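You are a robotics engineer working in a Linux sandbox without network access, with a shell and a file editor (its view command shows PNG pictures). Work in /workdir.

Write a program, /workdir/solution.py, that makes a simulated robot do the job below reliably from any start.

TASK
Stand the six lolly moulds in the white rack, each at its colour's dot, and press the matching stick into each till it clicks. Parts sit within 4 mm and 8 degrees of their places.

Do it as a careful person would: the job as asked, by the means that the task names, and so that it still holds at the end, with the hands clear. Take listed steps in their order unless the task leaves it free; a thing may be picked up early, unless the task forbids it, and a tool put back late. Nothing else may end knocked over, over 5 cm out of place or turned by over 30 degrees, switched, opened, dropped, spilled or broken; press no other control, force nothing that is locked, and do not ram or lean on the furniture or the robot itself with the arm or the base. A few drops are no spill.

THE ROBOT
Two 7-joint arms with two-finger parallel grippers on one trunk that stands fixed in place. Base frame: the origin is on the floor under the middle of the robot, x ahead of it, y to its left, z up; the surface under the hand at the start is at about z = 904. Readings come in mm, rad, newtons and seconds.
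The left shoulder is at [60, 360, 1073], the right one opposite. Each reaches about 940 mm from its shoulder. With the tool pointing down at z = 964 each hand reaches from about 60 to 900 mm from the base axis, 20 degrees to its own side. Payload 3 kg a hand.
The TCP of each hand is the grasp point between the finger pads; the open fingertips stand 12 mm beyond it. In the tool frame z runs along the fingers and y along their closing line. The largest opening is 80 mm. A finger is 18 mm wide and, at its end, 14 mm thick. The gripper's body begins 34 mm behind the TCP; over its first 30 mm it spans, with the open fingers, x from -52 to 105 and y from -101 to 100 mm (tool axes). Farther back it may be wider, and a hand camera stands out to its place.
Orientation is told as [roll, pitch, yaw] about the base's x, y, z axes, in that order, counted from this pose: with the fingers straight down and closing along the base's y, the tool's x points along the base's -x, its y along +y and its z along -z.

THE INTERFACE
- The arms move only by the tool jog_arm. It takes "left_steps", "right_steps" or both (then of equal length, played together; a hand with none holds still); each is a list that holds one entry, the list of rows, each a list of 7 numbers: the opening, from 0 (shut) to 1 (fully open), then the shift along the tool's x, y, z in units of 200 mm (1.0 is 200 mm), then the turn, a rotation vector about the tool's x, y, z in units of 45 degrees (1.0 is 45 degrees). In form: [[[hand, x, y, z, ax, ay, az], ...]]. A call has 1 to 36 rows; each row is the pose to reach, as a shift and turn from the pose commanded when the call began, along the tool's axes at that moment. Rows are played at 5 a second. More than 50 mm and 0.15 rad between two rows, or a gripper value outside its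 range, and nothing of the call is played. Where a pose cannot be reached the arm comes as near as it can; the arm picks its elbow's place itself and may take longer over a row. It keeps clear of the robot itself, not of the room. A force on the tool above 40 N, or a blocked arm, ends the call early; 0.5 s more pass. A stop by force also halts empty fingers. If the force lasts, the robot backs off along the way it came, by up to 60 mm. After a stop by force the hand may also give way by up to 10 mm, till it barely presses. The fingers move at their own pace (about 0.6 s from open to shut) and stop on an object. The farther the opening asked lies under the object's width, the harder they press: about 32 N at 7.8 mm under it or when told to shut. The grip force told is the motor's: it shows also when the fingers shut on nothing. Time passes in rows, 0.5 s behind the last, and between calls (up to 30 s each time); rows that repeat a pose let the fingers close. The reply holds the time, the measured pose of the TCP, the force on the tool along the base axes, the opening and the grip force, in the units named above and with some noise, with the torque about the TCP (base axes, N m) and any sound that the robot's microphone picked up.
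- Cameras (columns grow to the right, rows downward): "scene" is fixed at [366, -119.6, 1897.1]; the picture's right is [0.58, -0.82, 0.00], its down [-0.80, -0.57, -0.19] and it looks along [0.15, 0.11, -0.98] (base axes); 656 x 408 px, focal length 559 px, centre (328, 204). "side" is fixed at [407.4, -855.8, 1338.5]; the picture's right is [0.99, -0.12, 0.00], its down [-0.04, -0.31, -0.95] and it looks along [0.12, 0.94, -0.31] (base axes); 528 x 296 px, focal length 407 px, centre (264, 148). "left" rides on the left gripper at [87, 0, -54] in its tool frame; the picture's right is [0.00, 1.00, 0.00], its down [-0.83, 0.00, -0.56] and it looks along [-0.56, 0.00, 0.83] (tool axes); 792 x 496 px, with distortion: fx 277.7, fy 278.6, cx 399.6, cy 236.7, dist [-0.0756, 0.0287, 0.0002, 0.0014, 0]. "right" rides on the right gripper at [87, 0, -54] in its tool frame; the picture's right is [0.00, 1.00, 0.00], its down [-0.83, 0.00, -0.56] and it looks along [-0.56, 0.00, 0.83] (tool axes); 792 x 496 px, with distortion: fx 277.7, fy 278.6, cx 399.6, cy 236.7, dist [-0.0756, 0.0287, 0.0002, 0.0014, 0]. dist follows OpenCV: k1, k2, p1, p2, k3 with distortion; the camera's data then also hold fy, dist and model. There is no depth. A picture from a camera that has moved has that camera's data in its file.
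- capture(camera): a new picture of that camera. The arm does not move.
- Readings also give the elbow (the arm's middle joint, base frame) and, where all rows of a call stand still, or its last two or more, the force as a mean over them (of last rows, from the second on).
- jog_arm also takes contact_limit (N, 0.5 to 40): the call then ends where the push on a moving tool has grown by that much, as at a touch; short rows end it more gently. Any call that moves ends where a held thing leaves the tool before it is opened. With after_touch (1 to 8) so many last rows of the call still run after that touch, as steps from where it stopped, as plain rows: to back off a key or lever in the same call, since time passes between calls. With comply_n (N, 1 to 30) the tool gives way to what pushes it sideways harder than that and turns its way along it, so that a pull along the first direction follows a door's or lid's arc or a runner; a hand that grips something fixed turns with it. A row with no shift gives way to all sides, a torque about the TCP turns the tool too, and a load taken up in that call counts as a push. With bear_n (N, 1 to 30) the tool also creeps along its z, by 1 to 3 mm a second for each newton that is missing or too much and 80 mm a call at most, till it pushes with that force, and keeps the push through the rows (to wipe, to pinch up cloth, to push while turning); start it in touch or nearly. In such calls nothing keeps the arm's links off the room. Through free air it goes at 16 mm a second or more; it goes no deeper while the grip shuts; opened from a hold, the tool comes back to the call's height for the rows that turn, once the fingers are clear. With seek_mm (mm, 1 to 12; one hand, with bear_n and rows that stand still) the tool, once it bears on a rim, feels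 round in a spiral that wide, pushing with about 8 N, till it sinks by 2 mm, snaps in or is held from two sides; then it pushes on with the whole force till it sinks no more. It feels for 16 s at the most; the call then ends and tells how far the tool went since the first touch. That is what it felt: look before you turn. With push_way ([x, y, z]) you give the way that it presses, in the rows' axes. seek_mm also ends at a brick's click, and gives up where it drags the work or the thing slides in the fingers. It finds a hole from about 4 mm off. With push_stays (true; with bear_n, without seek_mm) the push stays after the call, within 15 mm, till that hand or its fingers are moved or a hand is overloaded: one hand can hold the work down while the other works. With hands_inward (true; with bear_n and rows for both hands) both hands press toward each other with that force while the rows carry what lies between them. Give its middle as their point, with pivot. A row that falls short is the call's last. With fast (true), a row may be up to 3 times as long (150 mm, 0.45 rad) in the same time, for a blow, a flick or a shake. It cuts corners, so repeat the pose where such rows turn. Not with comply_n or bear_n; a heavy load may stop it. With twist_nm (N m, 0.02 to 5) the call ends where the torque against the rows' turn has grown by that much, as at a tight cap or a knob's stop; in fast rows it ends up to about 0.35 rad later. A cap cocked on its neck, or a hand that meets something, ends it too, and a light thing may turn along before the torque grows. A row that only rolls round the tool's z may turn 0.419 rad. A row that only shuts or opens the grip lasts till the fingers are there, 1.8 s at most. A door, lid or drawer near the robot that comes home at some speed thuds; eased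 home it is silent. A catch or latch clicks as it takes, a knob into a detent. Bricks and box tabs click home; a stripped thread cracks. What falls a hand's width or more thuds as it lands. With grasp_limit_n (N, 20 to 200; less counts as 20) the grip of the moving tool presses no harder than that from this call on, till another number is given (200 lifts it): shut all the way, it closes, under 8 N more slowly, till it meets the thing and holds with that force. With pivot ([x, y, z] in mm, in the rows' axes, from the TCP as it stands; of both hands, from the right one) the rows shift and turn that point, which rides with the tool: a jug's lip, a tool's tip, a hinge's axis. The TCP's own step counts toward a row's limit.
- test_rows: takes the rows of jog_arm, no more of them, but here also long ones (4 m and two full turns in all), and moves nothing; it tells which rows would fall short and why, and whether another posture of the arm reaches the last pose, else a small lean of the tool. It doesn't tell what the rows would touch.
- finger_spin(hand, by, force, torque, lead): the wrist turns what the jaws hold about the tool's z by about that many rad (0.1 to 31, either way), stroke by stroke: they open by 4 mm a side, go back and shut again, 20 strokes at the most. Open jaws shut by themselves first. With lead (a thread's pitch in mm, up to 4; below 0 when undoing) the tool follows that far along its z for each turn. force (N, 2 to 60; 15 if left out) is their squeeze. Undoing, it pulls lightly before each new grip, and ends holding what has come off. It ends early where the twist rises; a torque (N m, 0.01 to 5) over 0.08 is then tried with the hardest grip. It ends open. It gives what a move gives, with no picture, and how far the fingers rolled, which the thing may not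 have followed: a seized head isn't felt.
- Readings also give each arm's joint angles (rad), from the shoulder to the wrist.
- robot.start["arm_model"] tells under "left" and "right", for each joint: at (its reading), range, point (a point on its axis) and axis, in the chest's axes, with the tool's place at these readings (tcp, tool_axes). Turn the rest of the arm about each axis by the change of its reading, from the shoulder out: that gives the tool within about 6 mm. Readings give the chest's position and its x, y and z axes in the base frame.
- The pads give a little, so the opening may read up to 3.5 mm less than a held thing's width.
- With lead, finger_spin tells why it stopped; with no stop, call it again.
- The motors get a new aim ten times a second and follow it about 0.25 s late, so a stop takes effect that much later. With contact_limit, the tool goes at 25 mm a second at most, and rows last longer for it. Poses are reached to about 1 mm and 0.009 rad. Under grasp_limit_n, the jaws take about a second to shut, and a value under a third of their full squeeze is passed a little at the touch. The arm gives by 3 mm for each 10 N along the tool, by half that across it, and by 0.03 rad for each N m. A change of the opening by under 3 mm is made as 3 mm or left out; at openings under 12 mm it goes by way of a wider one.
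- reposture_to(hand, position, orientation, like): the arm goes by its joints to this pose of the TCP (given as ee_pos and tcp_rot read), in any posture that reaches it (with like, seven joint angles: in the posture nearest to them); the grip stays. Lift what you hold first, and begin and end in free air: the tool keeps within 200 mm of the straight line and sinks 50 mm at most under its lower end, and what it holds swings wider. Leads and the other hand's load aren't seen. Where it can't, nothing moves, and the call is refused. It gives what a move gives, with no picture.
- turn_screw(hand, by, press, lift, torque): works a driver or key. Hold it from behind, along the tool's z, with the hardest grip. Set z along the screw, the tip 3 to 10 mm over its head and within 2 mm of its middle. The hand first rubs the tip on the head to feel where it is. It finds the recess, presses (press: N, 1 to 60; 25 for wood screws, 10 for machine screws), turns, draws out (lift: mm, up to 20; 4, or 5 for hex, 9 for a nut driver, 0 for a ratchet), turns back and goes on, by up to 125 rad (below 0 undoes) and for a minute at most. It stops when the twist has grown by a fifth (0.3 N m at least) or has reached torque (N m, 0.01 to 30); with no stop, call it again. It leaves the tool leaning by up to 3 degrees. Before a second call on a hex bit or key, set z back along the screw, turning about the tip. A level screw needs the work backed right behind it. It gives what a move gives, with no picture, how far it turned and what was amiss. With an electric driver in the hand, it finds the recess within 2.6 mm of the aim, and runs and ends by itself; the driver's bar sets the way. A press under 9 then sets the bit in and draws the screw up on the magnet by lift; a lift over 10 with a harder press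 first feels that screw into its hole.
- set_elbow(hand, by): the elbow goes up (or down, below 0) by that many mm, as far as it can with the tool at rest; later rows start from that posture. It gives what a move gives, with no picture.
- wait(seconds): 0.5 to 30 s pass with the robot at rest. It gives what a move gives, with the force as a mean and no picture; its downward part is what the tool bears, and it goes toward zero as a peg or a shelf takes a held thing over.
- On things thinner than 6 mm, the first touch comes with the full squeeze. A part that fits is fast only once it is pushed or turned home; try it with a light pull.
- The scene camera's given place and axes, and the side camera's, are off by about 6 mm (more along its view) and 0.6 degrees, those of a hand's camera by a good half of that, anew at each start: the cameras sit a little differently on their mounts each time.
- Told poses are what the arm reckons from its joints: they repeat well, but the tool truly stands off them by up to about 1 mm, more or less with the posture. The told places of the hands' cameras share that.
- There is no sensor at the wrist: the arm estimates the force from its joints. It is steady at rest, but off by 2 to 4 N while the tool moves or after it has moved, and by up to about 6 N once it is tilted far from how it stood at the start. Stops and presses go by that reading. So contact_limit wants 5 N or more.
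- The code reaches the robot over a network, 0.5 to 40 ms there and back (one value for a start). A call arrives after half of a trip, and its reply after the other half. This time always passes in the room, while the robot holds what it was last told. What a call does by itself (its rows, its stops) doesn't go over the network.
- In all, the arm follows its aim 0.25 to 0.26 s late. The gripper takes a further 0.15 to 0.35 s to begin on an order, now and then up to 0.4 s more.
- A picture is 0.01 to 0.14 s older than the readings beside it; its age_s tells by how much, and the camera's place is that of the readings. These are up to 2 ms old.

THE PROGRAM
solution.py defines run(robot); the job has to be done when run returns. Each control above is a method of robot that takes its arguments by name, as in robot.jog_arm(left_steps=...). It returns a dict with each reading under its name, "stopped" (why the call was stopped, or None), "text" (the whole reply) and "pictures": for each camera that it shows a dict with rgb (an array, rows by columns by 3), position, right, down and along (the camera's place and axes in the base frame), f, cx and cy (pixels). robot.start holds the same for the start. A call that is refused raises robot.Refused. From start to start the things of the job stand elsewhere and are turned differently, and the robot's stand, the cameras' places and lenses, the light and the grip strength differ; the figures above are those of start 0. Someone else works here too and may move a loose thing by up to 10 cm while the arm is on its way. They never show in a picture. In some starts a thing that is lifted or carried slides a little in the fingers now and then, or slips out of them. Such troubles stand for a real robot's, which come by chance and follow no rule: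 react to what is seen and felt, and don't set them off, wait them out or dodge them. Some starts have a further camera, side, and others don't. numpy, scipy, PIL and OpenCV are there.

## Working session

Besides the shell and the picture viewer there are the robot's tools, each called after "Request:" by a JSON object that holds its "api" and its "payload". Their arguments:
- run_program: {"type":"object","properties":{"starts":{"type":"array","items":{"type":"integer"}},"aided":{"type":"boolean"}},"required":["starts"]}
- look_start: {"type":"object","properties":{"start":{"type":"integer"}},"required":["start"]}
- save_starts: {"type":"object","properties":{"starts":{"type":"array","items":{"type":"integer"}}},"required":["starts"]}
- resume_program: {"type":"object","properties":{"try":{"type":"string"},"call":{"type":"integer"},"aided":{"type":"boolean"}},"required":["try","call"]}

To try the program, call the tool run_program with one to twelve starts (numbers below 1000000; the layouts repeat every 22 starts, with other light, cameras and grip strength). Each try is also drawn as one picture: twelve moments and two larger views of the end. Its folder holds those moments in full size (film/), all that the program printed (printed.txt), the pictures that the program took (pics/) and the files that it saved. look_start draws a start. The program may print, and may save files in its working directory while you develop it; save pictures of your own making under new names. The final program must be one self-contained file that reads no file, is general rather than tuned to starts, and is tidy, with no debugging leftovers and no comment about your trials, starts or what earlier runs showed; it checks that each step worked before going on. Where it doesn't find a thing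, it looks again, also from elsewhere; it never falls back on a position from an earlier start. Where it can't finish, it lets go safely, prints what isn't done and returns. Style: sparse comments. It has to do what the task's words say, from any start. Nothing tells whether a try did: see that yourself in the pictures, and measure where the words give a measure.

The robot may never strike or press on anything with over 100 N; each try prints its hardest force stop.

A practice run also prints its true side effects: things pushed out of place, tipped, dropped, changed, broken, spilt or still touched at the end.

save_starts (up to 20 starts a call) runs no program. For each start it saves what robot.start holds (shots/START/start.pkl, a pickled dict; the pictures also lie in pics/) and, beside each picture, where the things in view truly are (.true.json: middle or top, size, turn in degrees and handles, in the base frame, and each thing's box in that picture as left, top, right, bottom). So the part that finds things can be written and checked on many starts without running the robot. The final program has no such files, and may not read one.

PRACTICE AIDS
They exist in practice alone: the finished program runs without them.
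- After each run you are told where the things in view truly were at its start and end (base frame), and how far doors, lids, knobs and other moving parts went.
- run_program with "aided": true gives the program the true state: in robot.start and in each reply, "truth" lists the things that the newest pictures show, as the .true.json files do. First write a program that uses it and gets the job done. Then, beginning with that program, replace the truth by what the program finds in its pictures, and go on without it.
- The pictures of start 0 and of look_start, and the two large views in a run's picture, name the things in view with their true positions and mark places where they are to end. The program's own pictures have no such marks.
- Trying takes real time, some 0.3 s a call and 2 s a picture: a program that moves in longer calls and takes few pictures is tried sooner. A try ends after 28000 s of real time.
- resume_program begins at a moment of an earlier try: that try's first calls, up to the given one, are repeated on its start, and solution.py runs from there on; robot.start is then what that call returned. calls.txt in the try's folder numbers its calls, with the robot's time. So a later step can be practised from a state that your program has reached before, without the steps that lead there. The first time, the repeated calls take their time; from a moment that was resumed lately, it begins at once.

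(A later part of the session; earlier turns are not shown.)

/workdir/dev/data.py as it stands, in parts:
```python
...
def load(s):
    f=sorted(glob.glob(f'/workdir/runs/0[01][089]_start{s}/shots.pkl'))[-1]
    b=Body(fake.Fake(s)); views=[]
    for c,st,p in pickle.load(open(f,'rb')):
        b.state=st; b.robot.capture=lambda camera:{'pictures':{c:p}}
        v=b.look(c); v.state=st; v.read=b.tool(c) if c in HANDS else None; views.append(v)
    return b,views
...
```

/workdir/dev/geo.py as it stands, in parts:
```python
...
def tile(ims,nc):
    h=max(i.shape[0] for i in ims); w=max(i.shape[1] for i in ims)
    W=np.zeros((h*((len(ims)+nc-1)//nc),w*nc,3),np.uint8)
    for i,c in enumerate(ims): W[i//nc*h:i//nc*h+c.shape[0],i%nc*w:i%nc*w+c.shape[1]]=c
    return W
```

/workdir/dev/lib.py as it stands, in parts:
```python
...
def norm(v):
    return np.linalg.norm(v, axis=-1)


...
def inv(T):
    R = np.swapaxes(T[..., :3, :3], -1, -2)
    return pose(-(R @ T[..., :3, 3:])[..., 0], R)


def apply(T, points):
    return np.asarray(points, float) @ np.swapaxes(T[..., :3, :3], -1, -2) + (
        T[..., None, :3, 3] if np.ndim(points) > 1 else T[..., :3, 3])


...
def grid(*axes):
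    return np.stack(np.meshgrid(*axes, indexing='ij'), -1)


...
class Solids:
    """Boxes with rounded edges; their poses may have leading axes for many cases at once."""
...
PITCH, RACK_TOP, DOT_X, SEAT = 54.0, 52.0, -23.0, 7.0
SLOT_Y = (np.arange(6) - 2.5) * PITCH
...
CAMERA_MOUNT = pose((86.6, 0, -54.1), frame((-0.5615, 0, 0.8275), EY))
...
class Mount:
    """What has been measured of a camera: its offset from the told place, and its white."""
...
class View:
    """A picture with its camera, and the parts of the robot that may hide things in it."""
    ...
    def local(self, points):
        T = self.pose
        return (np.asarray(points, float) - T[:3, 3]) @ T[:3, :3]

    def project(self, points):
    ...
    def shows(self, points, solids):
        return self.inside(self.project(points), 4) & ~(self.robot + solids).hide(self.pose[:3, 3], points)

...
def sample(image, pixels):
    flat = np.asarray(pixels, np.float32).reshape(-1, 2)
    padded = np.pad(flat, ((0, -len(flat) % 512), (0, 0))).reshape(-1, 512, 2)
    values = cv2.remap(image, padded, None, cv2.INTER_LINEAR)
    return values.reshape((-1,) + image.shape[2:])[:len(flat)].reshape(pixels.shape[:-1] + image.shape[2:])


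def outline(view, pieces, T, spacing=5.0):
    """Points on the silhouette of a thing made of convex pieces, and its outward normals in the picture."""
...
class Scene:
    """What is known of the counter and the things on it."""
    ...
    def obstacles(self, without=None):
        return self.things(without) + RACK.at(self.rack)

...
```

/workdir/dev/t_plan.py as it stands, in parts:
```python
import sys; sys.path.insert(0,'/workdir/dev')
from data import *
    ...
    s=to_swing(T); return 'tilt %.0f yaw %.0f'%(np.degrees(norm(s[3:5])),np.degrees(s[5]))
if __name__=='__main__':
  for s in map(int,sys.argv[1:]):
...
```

Request:
{"api": "run_program", "payload": {"starts": [13,0,2,10], "aided": true}}

```text
start 13: the program ran to its end; ended at 402 s after 193 calls; force stops 0; side effects: none; picture: runs/011_start13/film.png
truly, at the start (base frame, mm): red lolly mould middle [763.0, -22.0, 954.0], turned -90.0 degrees; orange lolly mould middle [763.0, -130.0, 954.0], turned -90.0 degrees; yellow lolly mould middle [758.0, 215.0, 947.0], turned 38.0 degrees; green lolly mould middle [763.0, -76.0, 954.0], turned -90.0 degrees; blue lolly mould middle [763.0, 32.0, 954.0], turned -90.0 degrees; purple lolly mould middle [763.0, 86.0, 954.0], turned -90.0 degrees; red lolly stick middle [534.0, -76.0, 965.0], turned -90.0 degrees; orange lolly stick middle [534.0, 140.0, 965.0], turned -90.0 degrees; yellow lolly stick middle [534.0, -130.0, 965.0], turned -90.0 degrees; green lolly stick middle [534.0, 86.0, 965.0], turned -90.0 degrees; blue lolly stick middle [534.0, -22.0, 965.0], turned -90.0 degrees; purple lolly stick middle [534.0, 32.0, 965.0], turned -90.0 degrees; kitchen scale middle [610.0, -330.0, 913.0], turned -96.0 degrees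; kitchen scale tare button middle [519.0, -376.0, 923.0], slid to -0.0 (shut 0.0, open 2.0); mug middle [555.0, -500.0, 951.0], turned -110.0 degrees; measuring jug middle [795.0, -370.0, 976.0], turned 90.0 degrees
truly, at the end (base frame, mm): red lolly mould middle [376.0, 1.0, 944.0], turned -120.0 degrees; orange lolly mould middle [763.0, -130.0, 954.0], turned -90.0 degrees; yellow lolly mould middle [654.0, 31.0, 961.0], turned 90.0 degrees; green lolly mould middle [763.0, -76.0, 954.0], turned -90.0 degrees; blue lolly mould middle [655.0, -77.0, 962.0], turned -90.0 degrees; purple lolly mould middle [654.0, -130.0, 962.0], turned 92.0 degrees; red lolly stick middle [534.0, -76.0, 965.0], turned -90.0 degrees; orange lolly stick middle [534.0, 140.0, 965.0], turned -90.0 degrees; yellow lolly stick middle [534.0, -130.0, 965.0], turned -90.0 degrees; green lolly stick middle [534.0, 86.0, 965.0], turned -90.0 degrees; blue lolly stick middle [534.0, -22.0, 965.0], turned -90.0 degrees; purple lolly stick middle [534.0, 32.0, 965.0], turned -90.0 degrees; toaster browning dial middle [552.0, 300.0, 942.0], turned to 100.0 degrees (shut 0.0, open 250.0); drying board middle [650.0, 5.0, 936.0], turned -90.0 degrees; lolly rack middle [654.0, 4.0, 940.0], turned -90.0 degrees; toaster lever middle [661.0, 330.0, 1030.0], slid to -0.0 (shut 0.0, open 76.0)
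truly, parts that move: kitchen scale tare button slides from 0 (shut) to 2 (open) mm: -0 at the start, -0 to -0 on the way, -0 at the end; toaster lever slides from 0 (shut) to 76 (open) mm: -0 at the start, -0 to -0 on the way, -0 at the end; toaster browning dial turns from 0 (shut) to 250 (open) degrees: 100 at the start, 100 to 100 on the way, 100 at the end; dial turns from 0 (shut) to 355 (open) degrees: 0 at the start, 0 to 0 on the way, 0 at the end; toaster cancel button slides from 0 (shut) to 2 (open) mm: -0 at the start, -0 to -0 on the way, -0 at the end; top drawer slides from 0 (shut) to 475 (open) mm: 0 at the start, 0 to 0 on the way, 0 at the end
153 TROUBLE the purple mould is not where it was
353 moved? yellow mould 0.03188789541819456 47
353 TROUBLE the yellow mould has moved
385 TROUBLE the left hand has no free way back
401 TROUBLE the left hand has no free way back
Not done: red mould, orange mould, green mould, red stick, orange stick, yellow stick, green stick, blue stick, purple stick.
sim 401 real 1156 cpu 85

start 0: the program ran to its end; ended at 107 s after 52 calls; force stops 0; side effects: none; picture: runs/011_start0/film.png
truly, at the start (base frame, mm): red lolly mould middle [713.0, -72.0, 954.0], turned -90.0 degrees; orange lolly mould middle [646.0, -247.0, 944.0], turned 146.0 degrees; yellow lolly mould middle [807.0, 76.0, 914.0], turned 103.0 degrees; green lolly mould middle [713.0, -126.0, 954.0], turned -90.0 degrees; blue lolly mould middle [713.0, -18.0, 954.0], turned -90.0 degrees; purple lolly mould middle [676.0, 48.0, 954.0], turned -66.0 degrees; red lolly stick middle [532.0, -149.0, 929.0], turned 15.0 degrees; orange lolly stick middle [531.0, 120.0, 929.0], turned 1.0 degrees; yellow lolly stick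 middle [447.0, -196.0, 951.0], turned -90.0 degrees; green lolly stick middle [484.0, 36.0, 965.0], turned -90.0 degrees; blue lolly stick middle [484.0, -72.0, 965.0], turned -90.0 degrees; purple lolly stick middle [484.0, -18.0, 965.0], turned -90.0 degrees; toaster lever middle [611.0, 280.0, 1030.0], slid to -0.0 (shut 0.0, open 76.0); measuring jug middle [745.0, -420.0, 976.0], turned 90.0 degrees; toaster browning dial middle [502.0, 250.0, 942.0], turned to 100.0 degrees (shut 0.0, open 250.0); kitchen scale middle [560.0, -380.0, 913.0], turned -96.0 degrees
truly, at the end (base frame, mm): red lolly mould middle [713.0, -72.0, 954.0], turned -90.0 degrees; orange lolly mould middle [646.0, -247.0, 944.0], turned 146.0 degrees; yellow lolly mould middle [807.0, 76.0, 914.0], turned 103.0 degrees; green lolly mould middle [713.0, -126.0, 954.0], turned -90.0 degrees; blue lolly mould middle [713.0, -18.0, 954.0], turned -90.0 degrees; purple lolly mould middle [676.0, 48.0, 954.0], turned -66.0 degrees; red lolly stick middle [532.0, -149.0, 929.0], turned 15.0 degrees; orange lolly stick middle [531.0, 120.0, 929.0], turned 1.0 degrees; yellow lolly stick middle [447.0, -196.0, 951.0], turned -90.0 degrees; green lolly stick middle [484.0, 36.0, 965.0], turned -90.0 degrees; blue lolly stick middle [484.0, -72.0, 965.0], turned -90.0 degrees; purple lolly stick middle [484.0, -18.0, 965.0], turned -90.0 degrees; toaster browning dial middle [502.0, 250.0, 942.0], turned to 100.0 degrees (shut 0.0, open 250.0); kitchen scale tare button middle [469.0, -426.0, 923.0], slid to -0.0 (shut 0.0, open 2.0); toaster lever middle [611.0, 280.0, 1030.0], slid to -0.0 (shut 0.0, open 76.0); drying board middle [600.0, -45.0, 936.0], turned -90.0 degrees
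truly, parts that move: toaster lever slides from 0 (shut) to 76 (open) mm: -0 at the start, -0 to -0 on the way, -0 at the end; toaster browning dial turns from 0 (shut) to 250 (open) degrees: 100 at the start, 100 to 100 on the way, 100 at the end; toaster cancel button slides from 0 (shut) to 2 (open) mm: -0 at the start, -0 to -0 on the way, -0 at the end; dial turns from 0 (shut) to 355 (open) degrees: 0 at the start, 0 to 0 on the way, 0 at the end; kitchen scale tare button slides from 0 (shut) to 2 (open) mm: -0 at the start, -0 to -0 on the way, -0 at the end; kettle lid turns from 0 (shut) to 82 (open) degrees: -0 at the start, -0 to -0 on the way, -0 at the end; kettle switch turns from 0 (shut) to 14 (open) degrees: 0 at the start, 0 to 0 on the way, 0 at the end
66 moved? purple mould 0.004587361841908832 43
66 TROUBLE the purple mould has moved
79 TROUBLE the left hand has no free way back
93 TROUBLE the left hand has no free way back
107 TROUBLE the left hand has no free way back
Not done: red mould, orange mould, yellow mould, green mould, blue mould, purple mould, red stick, orange stick, yellow stick, green stick, blue stick, purple stick.
sim 107 real 283 cpu 33

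start 2: the program ran to its end; ended at 231 s after 111 calls; force stops 0; side effects: none; picture: runs/011_start2/film.png
truly, at the start (base frame, mm): red lolly mould middle [713.0, -72.0, 954.0], turned -90.0 degrees; orange lolly mould middle [713.0, -180.0, 954.0], turned -90.0 degrees; yellow lolly mould middle [713.0, 90.0, 954.0], turned -90.0 degrees; green lolly mould middle [713.0, -126.0, 954.0], turned -90.0 degrees; blue lolly mould middle [713.0, -18.0, 954.0], turned -90.0 degrees; purple lolly mould middle [713.0, 36.0, 954.0], turned -90.0 degrees; red lolly stick middle [525.0, -126.0, 929.0], turned -174.0 degrees; orange lolly stick middle [522.0, 123.0, 929.0], turned -123.0 degrees; yellow lolly stick middle [441.0, -196.0, 951.0], turned -165.0 degrees; green lolly stick middle [528.0, 37.0, 929.0], turned 176.0 degrees; blue lolly stick middle [484.0, -72.0, 965.0], turned -90.0 degrees; purple lolly stick middle [484.0, -18.0, 965.0], turned -90.0 degrees; kitchen scale middle [560.0, -380.0, 913.0], turned -96.0 degrees; toaster lever middle [611.0, 280.0, 1030.0], slid to -0.0 (shut 0.0, open 76.0); kitchen scale tare button middle [469.0, -426.0, 923.0], slid to -0.0 (shut 0.0, open 2.0); measuring jug middle [745.0, -420.0, 976.0], turned 90.0 degrees
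truly, at the end (base frame, mm): red lolly mould middle [713.0, -72.0, 954.0], turned -90.0 degrees; orange lolly mould middle [713.0, -180.0, 954.0], turned -90.0 degrees; yellow lolly mould middle [410.0, -53.0, 914.0], turned -92.0 degrees; green lolly mould middle [713.0, -126.0, 954.0], turned -90.0 degrees; blue lolly mould middle [604.0, -127.0, 961.0], turned -90.0 degrees; purple lolly mould middle [713.0, 36.0, 954.0], turned -90.0 degrees; red lolly stick middle [300.0, -146.0, 919.0], turned -100.0 degrees; orange lolly stick middle [328.0, 15.0, 919.0], turned -120.0 degrees; yellow lolly stick middle [441.0, -196.0, 951.0], turned -165.0 degrees; green lolly stick middle [528.0, 37.0, 929.0], turned 176.0 degrees; blue lolly stick middle [484.0, -72.0, 965.0], turned -90.0 degrees; purple lolly stick middle [484.0, -18.0, 965.0], turned -90.0 degrees; toaster browning dial middle [502.0, 250.0, 942.0], turned to 100.0 degrees (shut 0.0, open 250.0); toaster lever middle [611.0, 280.0, 1030.0], slid to -0.0 (shut 0.0, open 76.0); kitchen scale tare button middle [469.0, -426.0, 923.0], slid to -0.0 (shut 0.0, open 2.0); toaster cancel button middle [505.0, 310.0, 942.0], slid to -0.0 (shut 0.0, open 2.0)
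truly, parts that move: toaster lever slides from 0 (shut) to 76 (open) mm: -0 at the start, -0 to -0 on the way, -0 at the end; kitchen scale tare button slides from 0 (shut) to 2 (open) mm: -0 at the start, -0 to -0 on the way, -0 at the end; toaster browning dial turns from 0 (shut) to 250 (open) degrees: 100 at the start, 100 to 100 on the way, 100 at the end; dial turns from 0 (shut) to 355 (open) degrees: 0 at the start, 0 to 0 on the way, 0 at the end; kettle lid turns from 0 (shut) to 82 (open) degrees: -0 at the start, -0 to -0 on the way, -0 at the end; kettle switch turns from 0 (shut) to 14 (open) degrees: 0 at the start, 0 to 0 on the way, 0 at the end; toaster cancel button slides from 0 (shut) to 2 (open) mm: -0 at the start, -0 to -0 on the way, -0 at the end
186 TROUBLE the left hand did not arrive: stopped in row 1 (left hand): the held thing left the tool; the commanded pose is now the measured one
200 TROUBLE the left hand has no free way back
214 TROUBLE the left hand has no free way back
230 TROUBLE the left hand has no free way back
Not done: red mould, orange mould, yellow mould, green mould, purple mould, red stick, orange stick, yellow stick, green stick, blue stick, purple stick.
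sim 230 real 646 cpu 55

start 10: the program ran to its end; ended at 1042 s after 549 calls; force stops 0; side effects: none; picture: runs/011_start10/film.png
truly, at the start (base frame, mm): red lolly mould middle [763.0, -122.0, 954.0], turned -90.0 degrees; orange lolly mould middle [763.0, -230.0, 954.0], turned -90.0 degrees; yellow lolly mould middle [724.0, 105.0, 944.0], turned 177.0 degrees; green lolly mould middle [763.0, -176.0, 954.0], turned -90.0 degrees; blue lolly mould middle [763.0, -68.0, 954.0], turned -90.0 degrees; purple lolly mould middle [763.0, -14.0, 954.0], turned -90.0 degrees; red lolly stick middle [534.0, -176.0, 965.0], turned -90.0 degrees; orange lolly stick middle [528.0, 116.0, 919.0], turned 108.0 degrees; yellow lolly stick middle [541.0, -318.0, 924.0], turned 179.0 degrees; green lolly stick middle [350.0, -93.0, 919.0], turned 6.0 degrees; blue lolly stick middle [534.0, -122.0, 965.0], turned -90.0 degrees; purple lolly stick middle [534.0, -68.0, 965.0], turned -90.0 degrees; toaster lever middle [661.0, 230.0, 1030.0], slid to -0.0 (shut 0.0, open 76.0); toaster middle [692.0, 230.0, 999.0], turned -90.0 degrees; toaster browning dial middle [552.0, 200.0, 942.0], turned to 100.0 degrees (shut 0.0, open 250.0); toaster cancel button middle [555.0, 260.0, 942.0], slid to -0.0 (shut 0.0, open 2.0)
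truly, at the end (base frame, mm): red lolly mould middle [655.0, 39.0, 961.0], turned 90.0 degrees; orange lolly mould middle [639.0, -24.0, 1006.0], turned -93.0 degrees; yellow lolly mould middle [656.0, -69.0, 962.0], turned 91.0 degrees; green lolly mould middle [766.0, -176.0, 954.0], turned -90.0 degrees; blue lolly mould middle [355.0, 75.0, 944.0], turned -50.0 degrees; purple lolly mould middle [432.0, -6.0, 944.0], turned 132.0 degrees; red lolly stick middle [537.0, -177.0, 965.0], turned -90.0 degrees; orange lolly stick middle [528.0, 116.0, 919.0], turned 108.0 degrees; yellow lolly stick middle [541.0, -317.0, 924.0], turned 178.0 degrees; green lolly stick middle [350.0, -93.0, 919.0], turned 6.0 degrees; blue lolly stick middle [537.0, -123.0, 965.0], turned -90.0 degrees; purple lolly stick middle [537.0, -69.0, 965.0], turned -89.0 degrees; kitchen scale tare button middle [519.0, -476.0, 923.0], slid to -0.0 (shut 0.0, open 2.0); kettle switch middle [573.0, 453.0, 942.0], turned to 0.0 degrees (shut 0.0, open 14.0); kettle lid middle [671.0, 505.0, 1119.0], turned to -0.0 degrees (shut 0.0, open 82.0); mug middle [555.0, -600.0, 951.0], turned -110.0 degrees
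truly, parts that move: toaster lever slides from 0 (shut) to 76 (open) mm: -0 at the start, -0 to -0 on the way, -0 at the end; toaster browning dial turns from 0 (shut) to 250 (open) degrees: 100 at the start, 100 to 100 on the way, 100 at the end; toaster cancel button slides from 0 (shut) to 2 (open) mm: -0 at the start, -0 to -0 on the way, -0 at the end; kitchen scale tare button slides from 0 (shut) to 2 (open) mm: -0 at the start, -0 to -0 on the way, -0 at the end; kettle switch turns from 0 (shut) to 14 (open) degrees: 0 at the start, 0 to 0 on the way, 0 at the end; kettle lid turns from 0 (shut) to 82 (open) degrees: -0 at the start, -0 to -0 on the way, -0 at the end; dial turns from 0 (shut) to 355 (open) degrees: 0 at the start, 0 to 0 on the way, 0 at the end; top drawer slides from 0 (shut) to 475 (open) mm: 0 at the start, 0 to 0 on the way, 0 at the end
466 TROUBLE the purple mould is not where it was
807 moved? purple stick 0.0 42
807 TROUBLE the purple stick has moved
882 TROUBLE the rack has moved
1038 moved? red mould 0.0 37
1038 TROUBLE the red mould has moved
Not done: orange mould, green mould, blue mould, purple mould, red stick, orange stick, yellow stick, green stick, blue stick, purple stick.
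sim 1042 real 2953 cpu 248
```

```bash
cd /workdir; grep -v '^      \.' runs/011_start13/log.txt | cut -c1-170 | head -120
```

```text
27 survey [654.8   4.9 914.6] []
27 pressing? yellow mould 13.4 15.7
59 take yellow mould right cost 13.4 tilt 44 yaw 82 [12.  0. 21.] w 23.0 op 53
59   hover 0.60 115 [ 2.1 -0.8  0.1  0.1 -0.1  0. ]
        true err [ 1.6 -0.5  1.4] tilt 21/21
64   gap 21.9
66   hand 0.73 139 [ 0.6 -0.8  1.4  1.  -5.  -1.3]
        true err [0.3 0.1 0.9] tilt 28/26
74   put stop cost 4.2 tilt 55 yaw 99 [380.5 124.1 944.4]
74   hand 0.77 135 [-0.7  0.1  0.6 -0.1 -4.1  0.1]
        true err [0.1 0.5 1.3] tilt 4/4
76   lowered 0.2 [0.8, 0.0, 1.2]
85 take yellow mould right cost 0.0 tilt 0 yaw 100 [ 0.  0. 30.] w 23.0 op 35
85   hover 0.74 89 [ 1.  -1.3 -0.5  0.6  0.1 -0. ]
        true err [ 0.5 -0.2 -0.1] tilt 1/0
88   gap 22.1
90   hand 0.80 107 [-1.3  0.1  1.  -0.3 -1.   0.3]
        true err [-0.4  1.3 -0.9] tilt 1/0
93   put goal cost 0.0 tilt 1 yaw 91 [654.7  31.9 961.6]
93   hand 0.83 108 [ 0.6 -0.1 -0.4  0.3  0.2 -0.3]
        true err [ 0.4  0.6 -1. ] tilt 0/1
97   lowered -1.0 [-0.2, -1.3, 0.0]
107 take purple mould left cost 0.2 tilt 15 yaw -88 [ 0.  0. 30.] w 23.0 op 35
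107   hover 0.52 84 [-0.1 -1.4 -0.4  0.1  0.3 -0.7]
        true err [ 0.2 -1.6 -0.1] tilt 0/0
111   gap 22.1
113   hand 0.66 138 [-1.6 -0.1  1.8  0.3 -6.3  0.1]
        true err [-0.1 -3.1 -1.9] tilt 6/0
116   put goal cost 0.0 tilt 9 yaw -89 [ 654.  -130.2  961.6]
116   hand 0.75 136 [ 0.1 -0.2 -0.   0.2 -0.2 -0.2]
        true err [-0.8 -2.6 -1.7] tilt 0/6
118   lowered 40.8 [1.1, 3.1, -0.8]
118   too early
121   put goal cost 0.0 tilt 9 yaw -90 [ 653.7 -130.2  961.6]
121   hand 0.74 138 [ 0.3 -0.1 -0.2  0.1  0.4 -0.1]
        true err [-0.1 -2.9 -1.9] tilt 0/7
123   lowered 41.2 [1.5, 1.6, 1.6]
123   too early
126   put goal cost 0.0 tilt 9 yaw -90 [ 654.  -130.1  961.6]
126   hand 0.75 138 [ 0.2 -0.1 -0.2  0.1  0.4 -0.1]
        true err [-0.1 -3.4 -1.7] tilt 1/7
129   lowered 41.2 [-0.2, 2.4, 1.6]
129   too early
137   put stop cost 3.0 tilt 9 yaw -120 [380.8   4.1 944.4]
137   hand 0.34 134 [-2.1 -0.2  1.1 -0.1 -0.9 -0.3]
137   wide 0.46 121 [-7.6 -0.7  4.3  0.8 -8.7 -1.3]
        true err [-7.  -9.4 -5.1] tilt 9/6
140   lowered -3.6 [0.4, 1.1, 0.9]
153 take purple mould right cost 0.0 tilt 0 yaw 60 [ 0.  0. 30.] w 23.0 op 35
153   hover 0.20 87 [ 2.4 -0.5  0.   0.3  0.4 -8.7]
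        true err [-10.7 -17.4   0.4] tilt 1/0
153 TROUBLE the purple mould is not where it was
184 survey [654.7   5.  914.6] []
192 take purple mould right cost 0.0 tilt 0 yaw 58 [ 0.  0. 30.] w 23.0 op 35
192   hover 0.65 88 [-0.1  0.2 -0.3 -0.1 -0.3  0.9]
        true err [ 1.2 -0.8 -0. ] tilt 0/0
196   gap 22.1
197   hand 0.78 107 [-0.7  0.2  0.6 -0.3 -1.3  0.1]
        true err [ 1.1  0.3 -0. ] tilt 1/0
200   put goal cost 0.0 tilt 1 yaw 89 [ 652.6 -130.8  961.6]
200   hand 0.72 106 [-0.2  0.   0.1  0.  -0.6  0. ]
        true err [ 0.1  1.1 -0.2] tilt 1/1
203   lowered 43.6 [-0.1, -1.5, 1.0]
203   too early
205   put goal cost 0.0 tilt 2 yaw 89 [ 652.6 -130.8  961.6]
205   hand 0.73 106 [ 0.1  0.  -0.  -0.  -0.1 -0. ]
        true err [ 0.1  0.4 -0.2] tilt 0/2
208   lowered 43.2 [-0.3, -0.6, 0.1]
208   too early
210   put goal cost 0.0 tilt 2 yaw 89 [ 652.6 -130.8  961.6]
210   hand 0.73 105 [-0.1  0.1  0.1 -0.1 -0.   0. ]
        true err [ 0.1  1.  -0.8] tilt 0/2
213   lowered 43.0 [-0.4, -1.6, -0.2]
213   too early
222   put stop cost 3.0 tilt 2 yaw 40 [380.5 124.1 944.4]
222   hand 0.79 106 [ 0.2 -0.  -0.1 -0.1  0.4  0.1]
        true err [ 1.7  0.3 -0.2] tilt 0/2
225   lowered -0.3 [-0.9, -1.7, 1.8]
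237 take purple mould right cost 0.0 tilt 0 yaw -140 [ 0.  0. 30.] w 23.0 op 35
237   hover 0.41 89 [-2.4 -1.2  0.   0.1 -0.1 -0.1]
        true err [0.  0.9 0.4] tilt 0/0
241   gap 22.2
242   hand 0.43 111 [-4.3 -1.3  2.4  1.3 -2.7 -0.1]
242   wide 0.71 88 [-15.6   1.7   6.4  -0.8 -13.6  -3.8]
        true err [ -9.6 -11.6  -5.9] tilt 14/0
248   put goal cost 0.1 tilt 14 yaw 85 [ 652.8 -130.5  961.6]
248   hand 0.51 103 [10.2 -0.6 -3.8  0.6  8.1  0.5]
248   wide 0.80 105 [13.5 -1.7 -5.2  1.  12.3  3.9]
        true err [ 0.5  0.6 -0.5] tilt 12/13
250   put goal cost 0.0 tilt 1 yaw 90 [ 654.7 -129.9  961.6]
250   hand 0.73 107 [-0.5  0.1  0.2 -0.2 -1.2 -0.2]
        true err [ 0.9  1.  -0.3] tilt 1/1
254   lowered 1.0 [-0.8, -1.9, 0.7]
264 take blue mould right cost 2.7 tilt 15 yaw 90 [-12.   0.  30.] w 23.0 op 35
264   hover 0.80 43 [-0.2  0.5 -0.   0.  -0.1 -0.5]
        true err [0.4 0.1 0.2] tilt 0/0
268   gap 22.2
270   hand 0.80 113 [-1.   0.1  0.7  0.1 -2.4 -0.2]
        true err [-0.1  0.6 -0.3] tilt 3/0
272   put goal cost 0.0 tilt 13 yaw 90 [656.  -77.3 961.6]
272   hand 0.83 113 [-0.1 -0.  -0.1  0.   0.3 -0.1]
        true err [0.  0.6 0.1] tilt 0/2
277   lowered 1.3 [1.3, -0.5, 0.8]
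288 take red mould left cost 5.0 tilt 30 yaw 91 [ 0.  0. 30.] w 23.0 op 35
288   hover 0.71 70 [-1.   0.5 -0.1 -0.  -0.  -0.8]
        true err [-0.   0.2  0.2] tilt 0/0
292   gap 22.1
295   hand 0.63 83 [-3.3 -0.3 -1.3  0.3 -6.   0.1]
        true err [ 0.   3.5 -1.3] tilt 6/0
304   put goal cost 0.5 tilt 36 yaw -91 [656.  139.2 961.6]
304   hand 0.58 78 [-1.4  0.   0.4 -0.1  0.3 -0. ]
304   wide 0.64 81 [-2.6  0.2  1.   0.3  1.3 -1.3]
        true err [-0.2 -3.7 -2.2] tilt 0/6
306   lowered 40.7 [2.5, -0.7, 0.6]
306   too early
309   put goal cost 0.4 tilt 36 yaw -90 [654.2 140.2 961.6]
309   hand 0.60 77 [-0.7  0.1  0.2  0.   0.1 -0.1]
        true err [-0.  -3.6 -3.3] tilt 1/6
311   lowered 40.3 [0.7, 1.8, 0.0]
311   too early
```

```bash
cd /workdir && awk '/^107 take purple/,/^129   too/' runs/011_start13/log.txt | cut -c1-220; awk '/^192 take purple/,/^205   put/' runs/011_start13/log.txt | cut -c1-220; ls runs/011_start13 runs/011_start13/pics | head -30
```

```text
107 take purple mould left cost 0.2 tilt 15 yaw -88 [ 0.  0. 30.] w 23.0 op 35
107   hover 0.52 84 [-0.1 -1.4 -0.4  0.1  0.3 -0.7]
        true err [ 0.2 -1.6 -0.1] tilt 0/0
      . 110.1 l n7 [763.  84. 984.] e[ 0.1  0.4 -0.1] F[-0.4  2.2 -1.1] g34.6  
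      . 111.2 l n1 [763.  84. 984.] e[-0.   0.2  0.2] F[-0.3  2.4 -0.9] g22.1  
111   gap 22.1
      . 113.6 l n9 [ 763.   84. 1079.] e[ 0.2 -0.2 -0.4] F[ 1.   2.8 -0.2] g22.1  
113   hand 0.66 138 [-1.6 -0.1  1.8  0.3 -6.3  0.1]
        true err [-0.1 -3.1 -1.9] tilt 6/0
      . 116.2 l n10 [ 654. -132. 1064.] e[0.9 1.7 0.7] F[-0.2  1.3 -1.1] g22.1  
116   put goal cost 0.0 tilt 9 yaw -89 [ 654.  -130.2  961.6]
116   hand 0.75 136 [ 0.1 -0.2 -0.   0.2 -0.2 -0.2]
        true err [-0.8 -2.6 -1.7] tilt 0/6
      . 118.8 l n12 [ 654. -132.  990.] e[-0.1 -0.7 43.8] F[ 1.1  3.1 -0.8] g22.1 stopped in row 7 (left hand): the force on the tool changed by as much as was asked; the c 
118   lowered 40.8 [1.1, 3.1, -0.8]
118   too early
      . 120.1 l n4 [ 654. -132. 1065.] e[-0.2  0.1 -0.5] F[ 1.5  2.3 -1.1] g22.1  
      . 121.4 l n4 [ 654. -132. 1064.] e[-0.4  0.4 -0.6] F[ 0.7  3.4 -1. ] g22.1  
121   put goal cost 0.0 tilt 9 yaw -90 [ 653.7 -130.2  961.6]
121   hand 0.74 138 [ 0.3 -0.1 -0.2  0.1  0.4 -0.1]
        true err [-0.1 -2.9 -1.9] tilt 0/7
      . 123.9 l n12 [ 654. -132.  990.] e[ 0.5 -0.2 44.2] F[1.5 1.6 1.6] g22.1 stopped in row 7 (left hand): the force on the tool changed by as much as was asked; the c 
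123   lowered 41.2 [1.5, 1.6, 1.6]
123   too early
      . 125.2 l n4 [ 654. -132. 1063.] e[-0.2 -0.2 -0.7] F[ 0.5  0.8 -1.1] g22.1  
      . 126.6 l n4 [ 654. -132. 1064.] e[ 0.3  0.3 -0.1] F[-1.4  2.1  0.2] g22.1  
126   put goal cost 0.0 tilt 9 yaw -90 [ 654.  -130.1  961.6]
126   hand 0.75 138 [ 0.2 -0.1 -0.2  0.1  0.4 -0.1]
        true err [-0.1 -3.4 -1.7] tilt 1/7
      . 129.0 l n12 [ 654. -132.  990.] e[-0.8 -0.8 44.2] F[-0.2  2.4  1.6] g22.1 stopped in row 7 (left hand): the force on the tool changed by as much as was asked; the c 
129   lowered 41.2 [-0.2, 2.4, 1.6]
129   too early
192 take purple mould right cost 0.0 tilt 0 yaw 58 [ 0.  0. 30.] w 23.0 op 35
192   hover 0.65 88 [-0.1  0.2 -0.3 -0.1 -0.3  0.9]
        true err [ 1.2 -0.8 -0. ] tilt 0/0
      . 195.1 r n7 [395.  20. 974.] e[-0.5  0.8  0.3] F[-0.6 -0.4 -0.4] g34.6  
      . 196.2 r n1 [395.  20. 974.] e[-0.5  0.7  0.4] F[-0.5 -0.3 -0.3] g22.1  
196   gap 22.1
      . 197.6 r n4 [ 395.   20. 1009.] e[-0.7  0.6  0.5] F[-0.7 -0.1 -1. ] g22.1  
197   hand 0.78 107 [-0.7  0.2  0.6 -0.3 -1.3  0.1]
        true err [ 1.1  0.3 -0. ] tilt 1/0
      . 200.9 r n13 [ 653. -131. 1063.] e[ 0.   1.1 -0.9] F[ 0.3 -1.2 -0.9] g22.1  
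200   put goal cost 0.0 tilt 1 yaw 89 [ 652.6 -130.8  961.6]
200   hand 0.72 106 [-0.2  0.   0.1  0.  -0.6  0. ]
        true err [ 0.1  1.1 -0.2] tilt 1/1
      . 203.2 r n12 [ 653. -131.  989.] e[-0.2  0.9 46.6] F[-0.1 -1.5  1. ] g22.1 stopped in row 7 (right hand): the force on the tool changed by as much as was asked; the  
203   lowered 43.6 [-0.1, -1.5, 1.0]
203   too early
      . 204.6 r n4 [ 652. -130. 1063.] e[ 0.4 -0.3  0.2] F[ 0.3  0.  -2.1] g22.1  
      . 205.7 r n3 [ 653. -131. 1063.] e[ 0.1 -0.3  0.2] F[ 0.4 -0.9 -0.9] g22.1  
205   put goal cost 0.0 tilt 2 yaw 89 [ 652.6 -130.8  961.6]
runs/011_start13:
calls.txt
film
film.png
kept.pkl
log.txt
pics
printed.txt
solution.py

runs/011_start13/pics:
000_left.json
000_left.png
000_right.json
000_right.png
000_scene.json
000_scene.png
000_side.json
000_side.png
004_left.json
004_left.png
006_left.json
006_left.png
009_left.json
009_left.png
011_left.json
011_left.png
013_scene.json
013_scene.png
015_right.json
```

```bash
cd /workdir && cat > dev/k.py <<'EOF'
"""Replay of kept records."""
import sys; sys.path.insert(0,'/workdir/dev')
from lib import *
import glob
from geo import tile
def records(run):
    f=open(glob.glob(f'/workdir/runs/{run}*/kept.pkl')[0] if '_' not in run else f'/workdir/runs/{run}/kept.pkl','rb'); out=[]
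    while True:
        try: out.append(pickle.load(f))
        except EOFError: return out
def views(r):
    out=[]
    for d in r['views']:
        m=Mount(); m.offset,m.white=d['offset'],d['white']
        v=View.__new__(View); v.name,v.mount,v.gap,v.told,v.focal,v.centre,v.dist=d['name'],m,d['gap'],d['told'],d['focal'],d['centre'],d['dist']
        v.rgb=np.ascontiguousarray(cv2.imdecode(d['jpg'],1)[...,::-1]); v.size=np.array(v.rgb.shape[1::-1]); v.tool=v.told@inv(CAMERA_MOUNT); v.robot=Solids(*d['robot']); out.append(v)
    return out
def scene(r):
    sc=Scene(r['rack']); sc.kitchen,sc.slots=r['kitchen'],r['slots']
    for p,T in zip(sc.parts,r['parts']): p.T=T
    return sc
def crop(v,sc,part,Ts,size=420,mm=75):
    P=Ts[0][:3,3]; c=v.project(P); rr=mm*v.focal[0]/norm(v.local(P)); k=size/2/rr
    M=np.array([[k,0,-(c[0]-rr)*k],[0,k,-(c[1]-rr)*k]])
    im=cv2.warpAffine(np.ascontiguousarray(v.rgb[...,::-1]),M,(size,size),flags=cv2.INTER_CUBIC)
    for T,col in zip(Ts,((255,255,255),(0,255,0),(255,0,255))):
        p,_=outline(v,part.shape.pieces,T,3); sh=v.shows(p,sc.obstacles(part))
        for q,s in zip(v.project(p),sh): cv2.circle(im,tuple(np.round(M[:,:2]@q+M[:,2]).astype(int)),1 if s else 0,col,-1)
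    return im
if __name__=='__main__':
    R=records(sys.argv[1]); ims=[]
    for t in sys.argv[2:]:
        for r in R:
            if int(r['time'])==int(t) and r['part'] is not None:
                sc=scene(r); v=views(r)[0]; im=crop(v,sc,sc.parts[r['part']],[r['T']]); cv2.putText(im,t+' '+r['kind'],(5,15),0,.5,(0,255,255),1); ims.append(im)
    cv2.imwrite('/workdir/v/a.png',tile(ims,min(3,len(ims))))
EOF
python3 dev/k.py 011_start13 66 113 137 197 242 295
```

```text
(no output)
```

View /workdir/v/a.png

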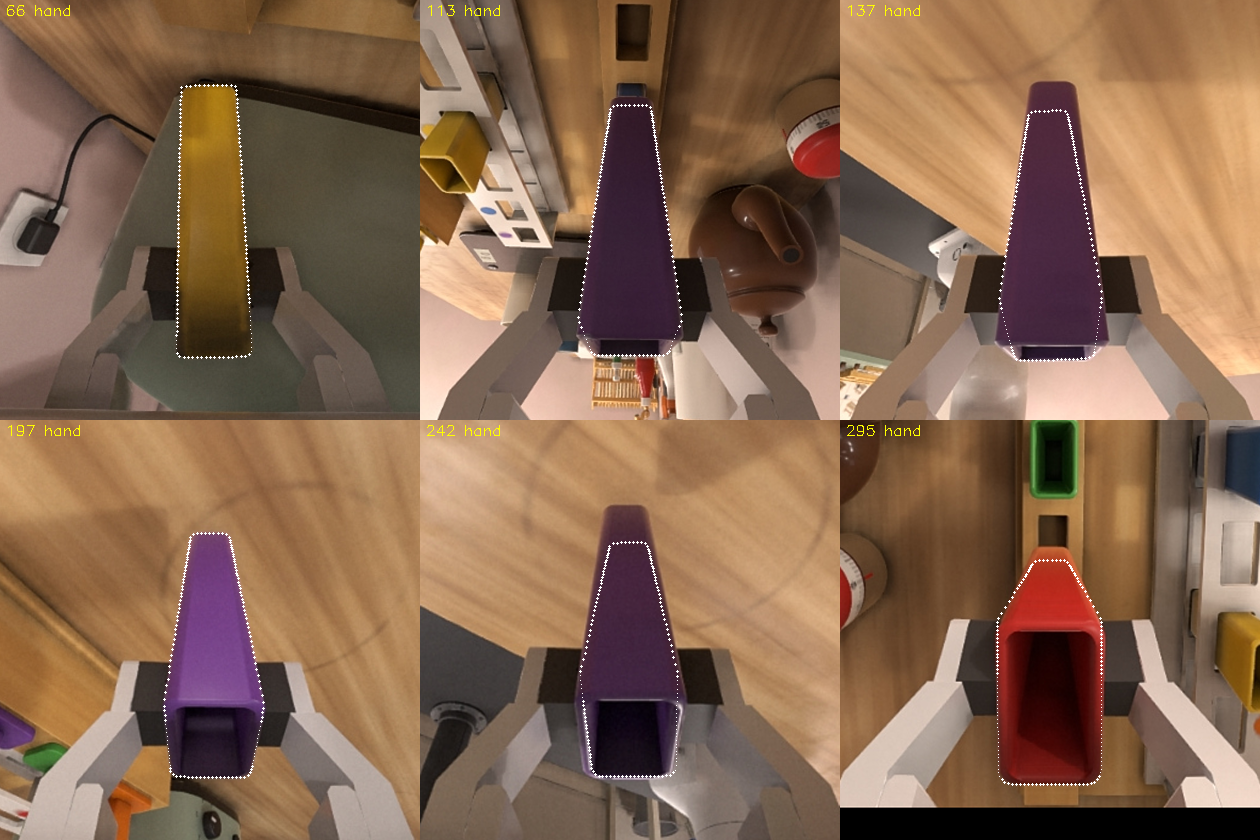

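```bash
cd /workdir && cat > dev/t_slot.py <<'EOF'
import sys; sys.path.insert(0,'/workdir/dev')
from k import *
R=records(sys.argv[1]); ims=[]
for t in sys.argv[2:]:
    r=[r for r in R if int(r['time'])==int(t)][0]; sc=scene(r)
    for v in (views(r) if r['kind']!='survey' else views(r)[1:3]):
        k=4; P=grid(np.arange(-45,35,1/k),np.arange(-175,175,1/k),[RACK_TOP])[:,:,0]
        im=sample(v.rgb,v.project(apply(sc.rack,P.reshape(-1,3))).reshape(P.shape[:2]+(2,)))[...,::-1].copy()
        def rect(x0,x1,y0,y1,c): cv2.rectangle(im,(int((y0+175)*k),int((x0+45)*k)),(int((y1+175)*k),int((x1+45)*k)),c,1)
        rect(-34,22,-168,168,(0,0,255))
        for y in SLOT_Y:
            rect(-8.5,8.5,y-16.4,y+16.4,(0,255,0)); cv2.circle(im,(int((y+175)*k),int((DOT_X+45)*k)),30,(0,0,255),1)
        ims.append(im)
cv2.imwrite('/workdir/v/a.png',tile(ims,1))
EOF
python3 dev/t_slot.py 011_start13 27 200 272
```

```text
(no output)
```

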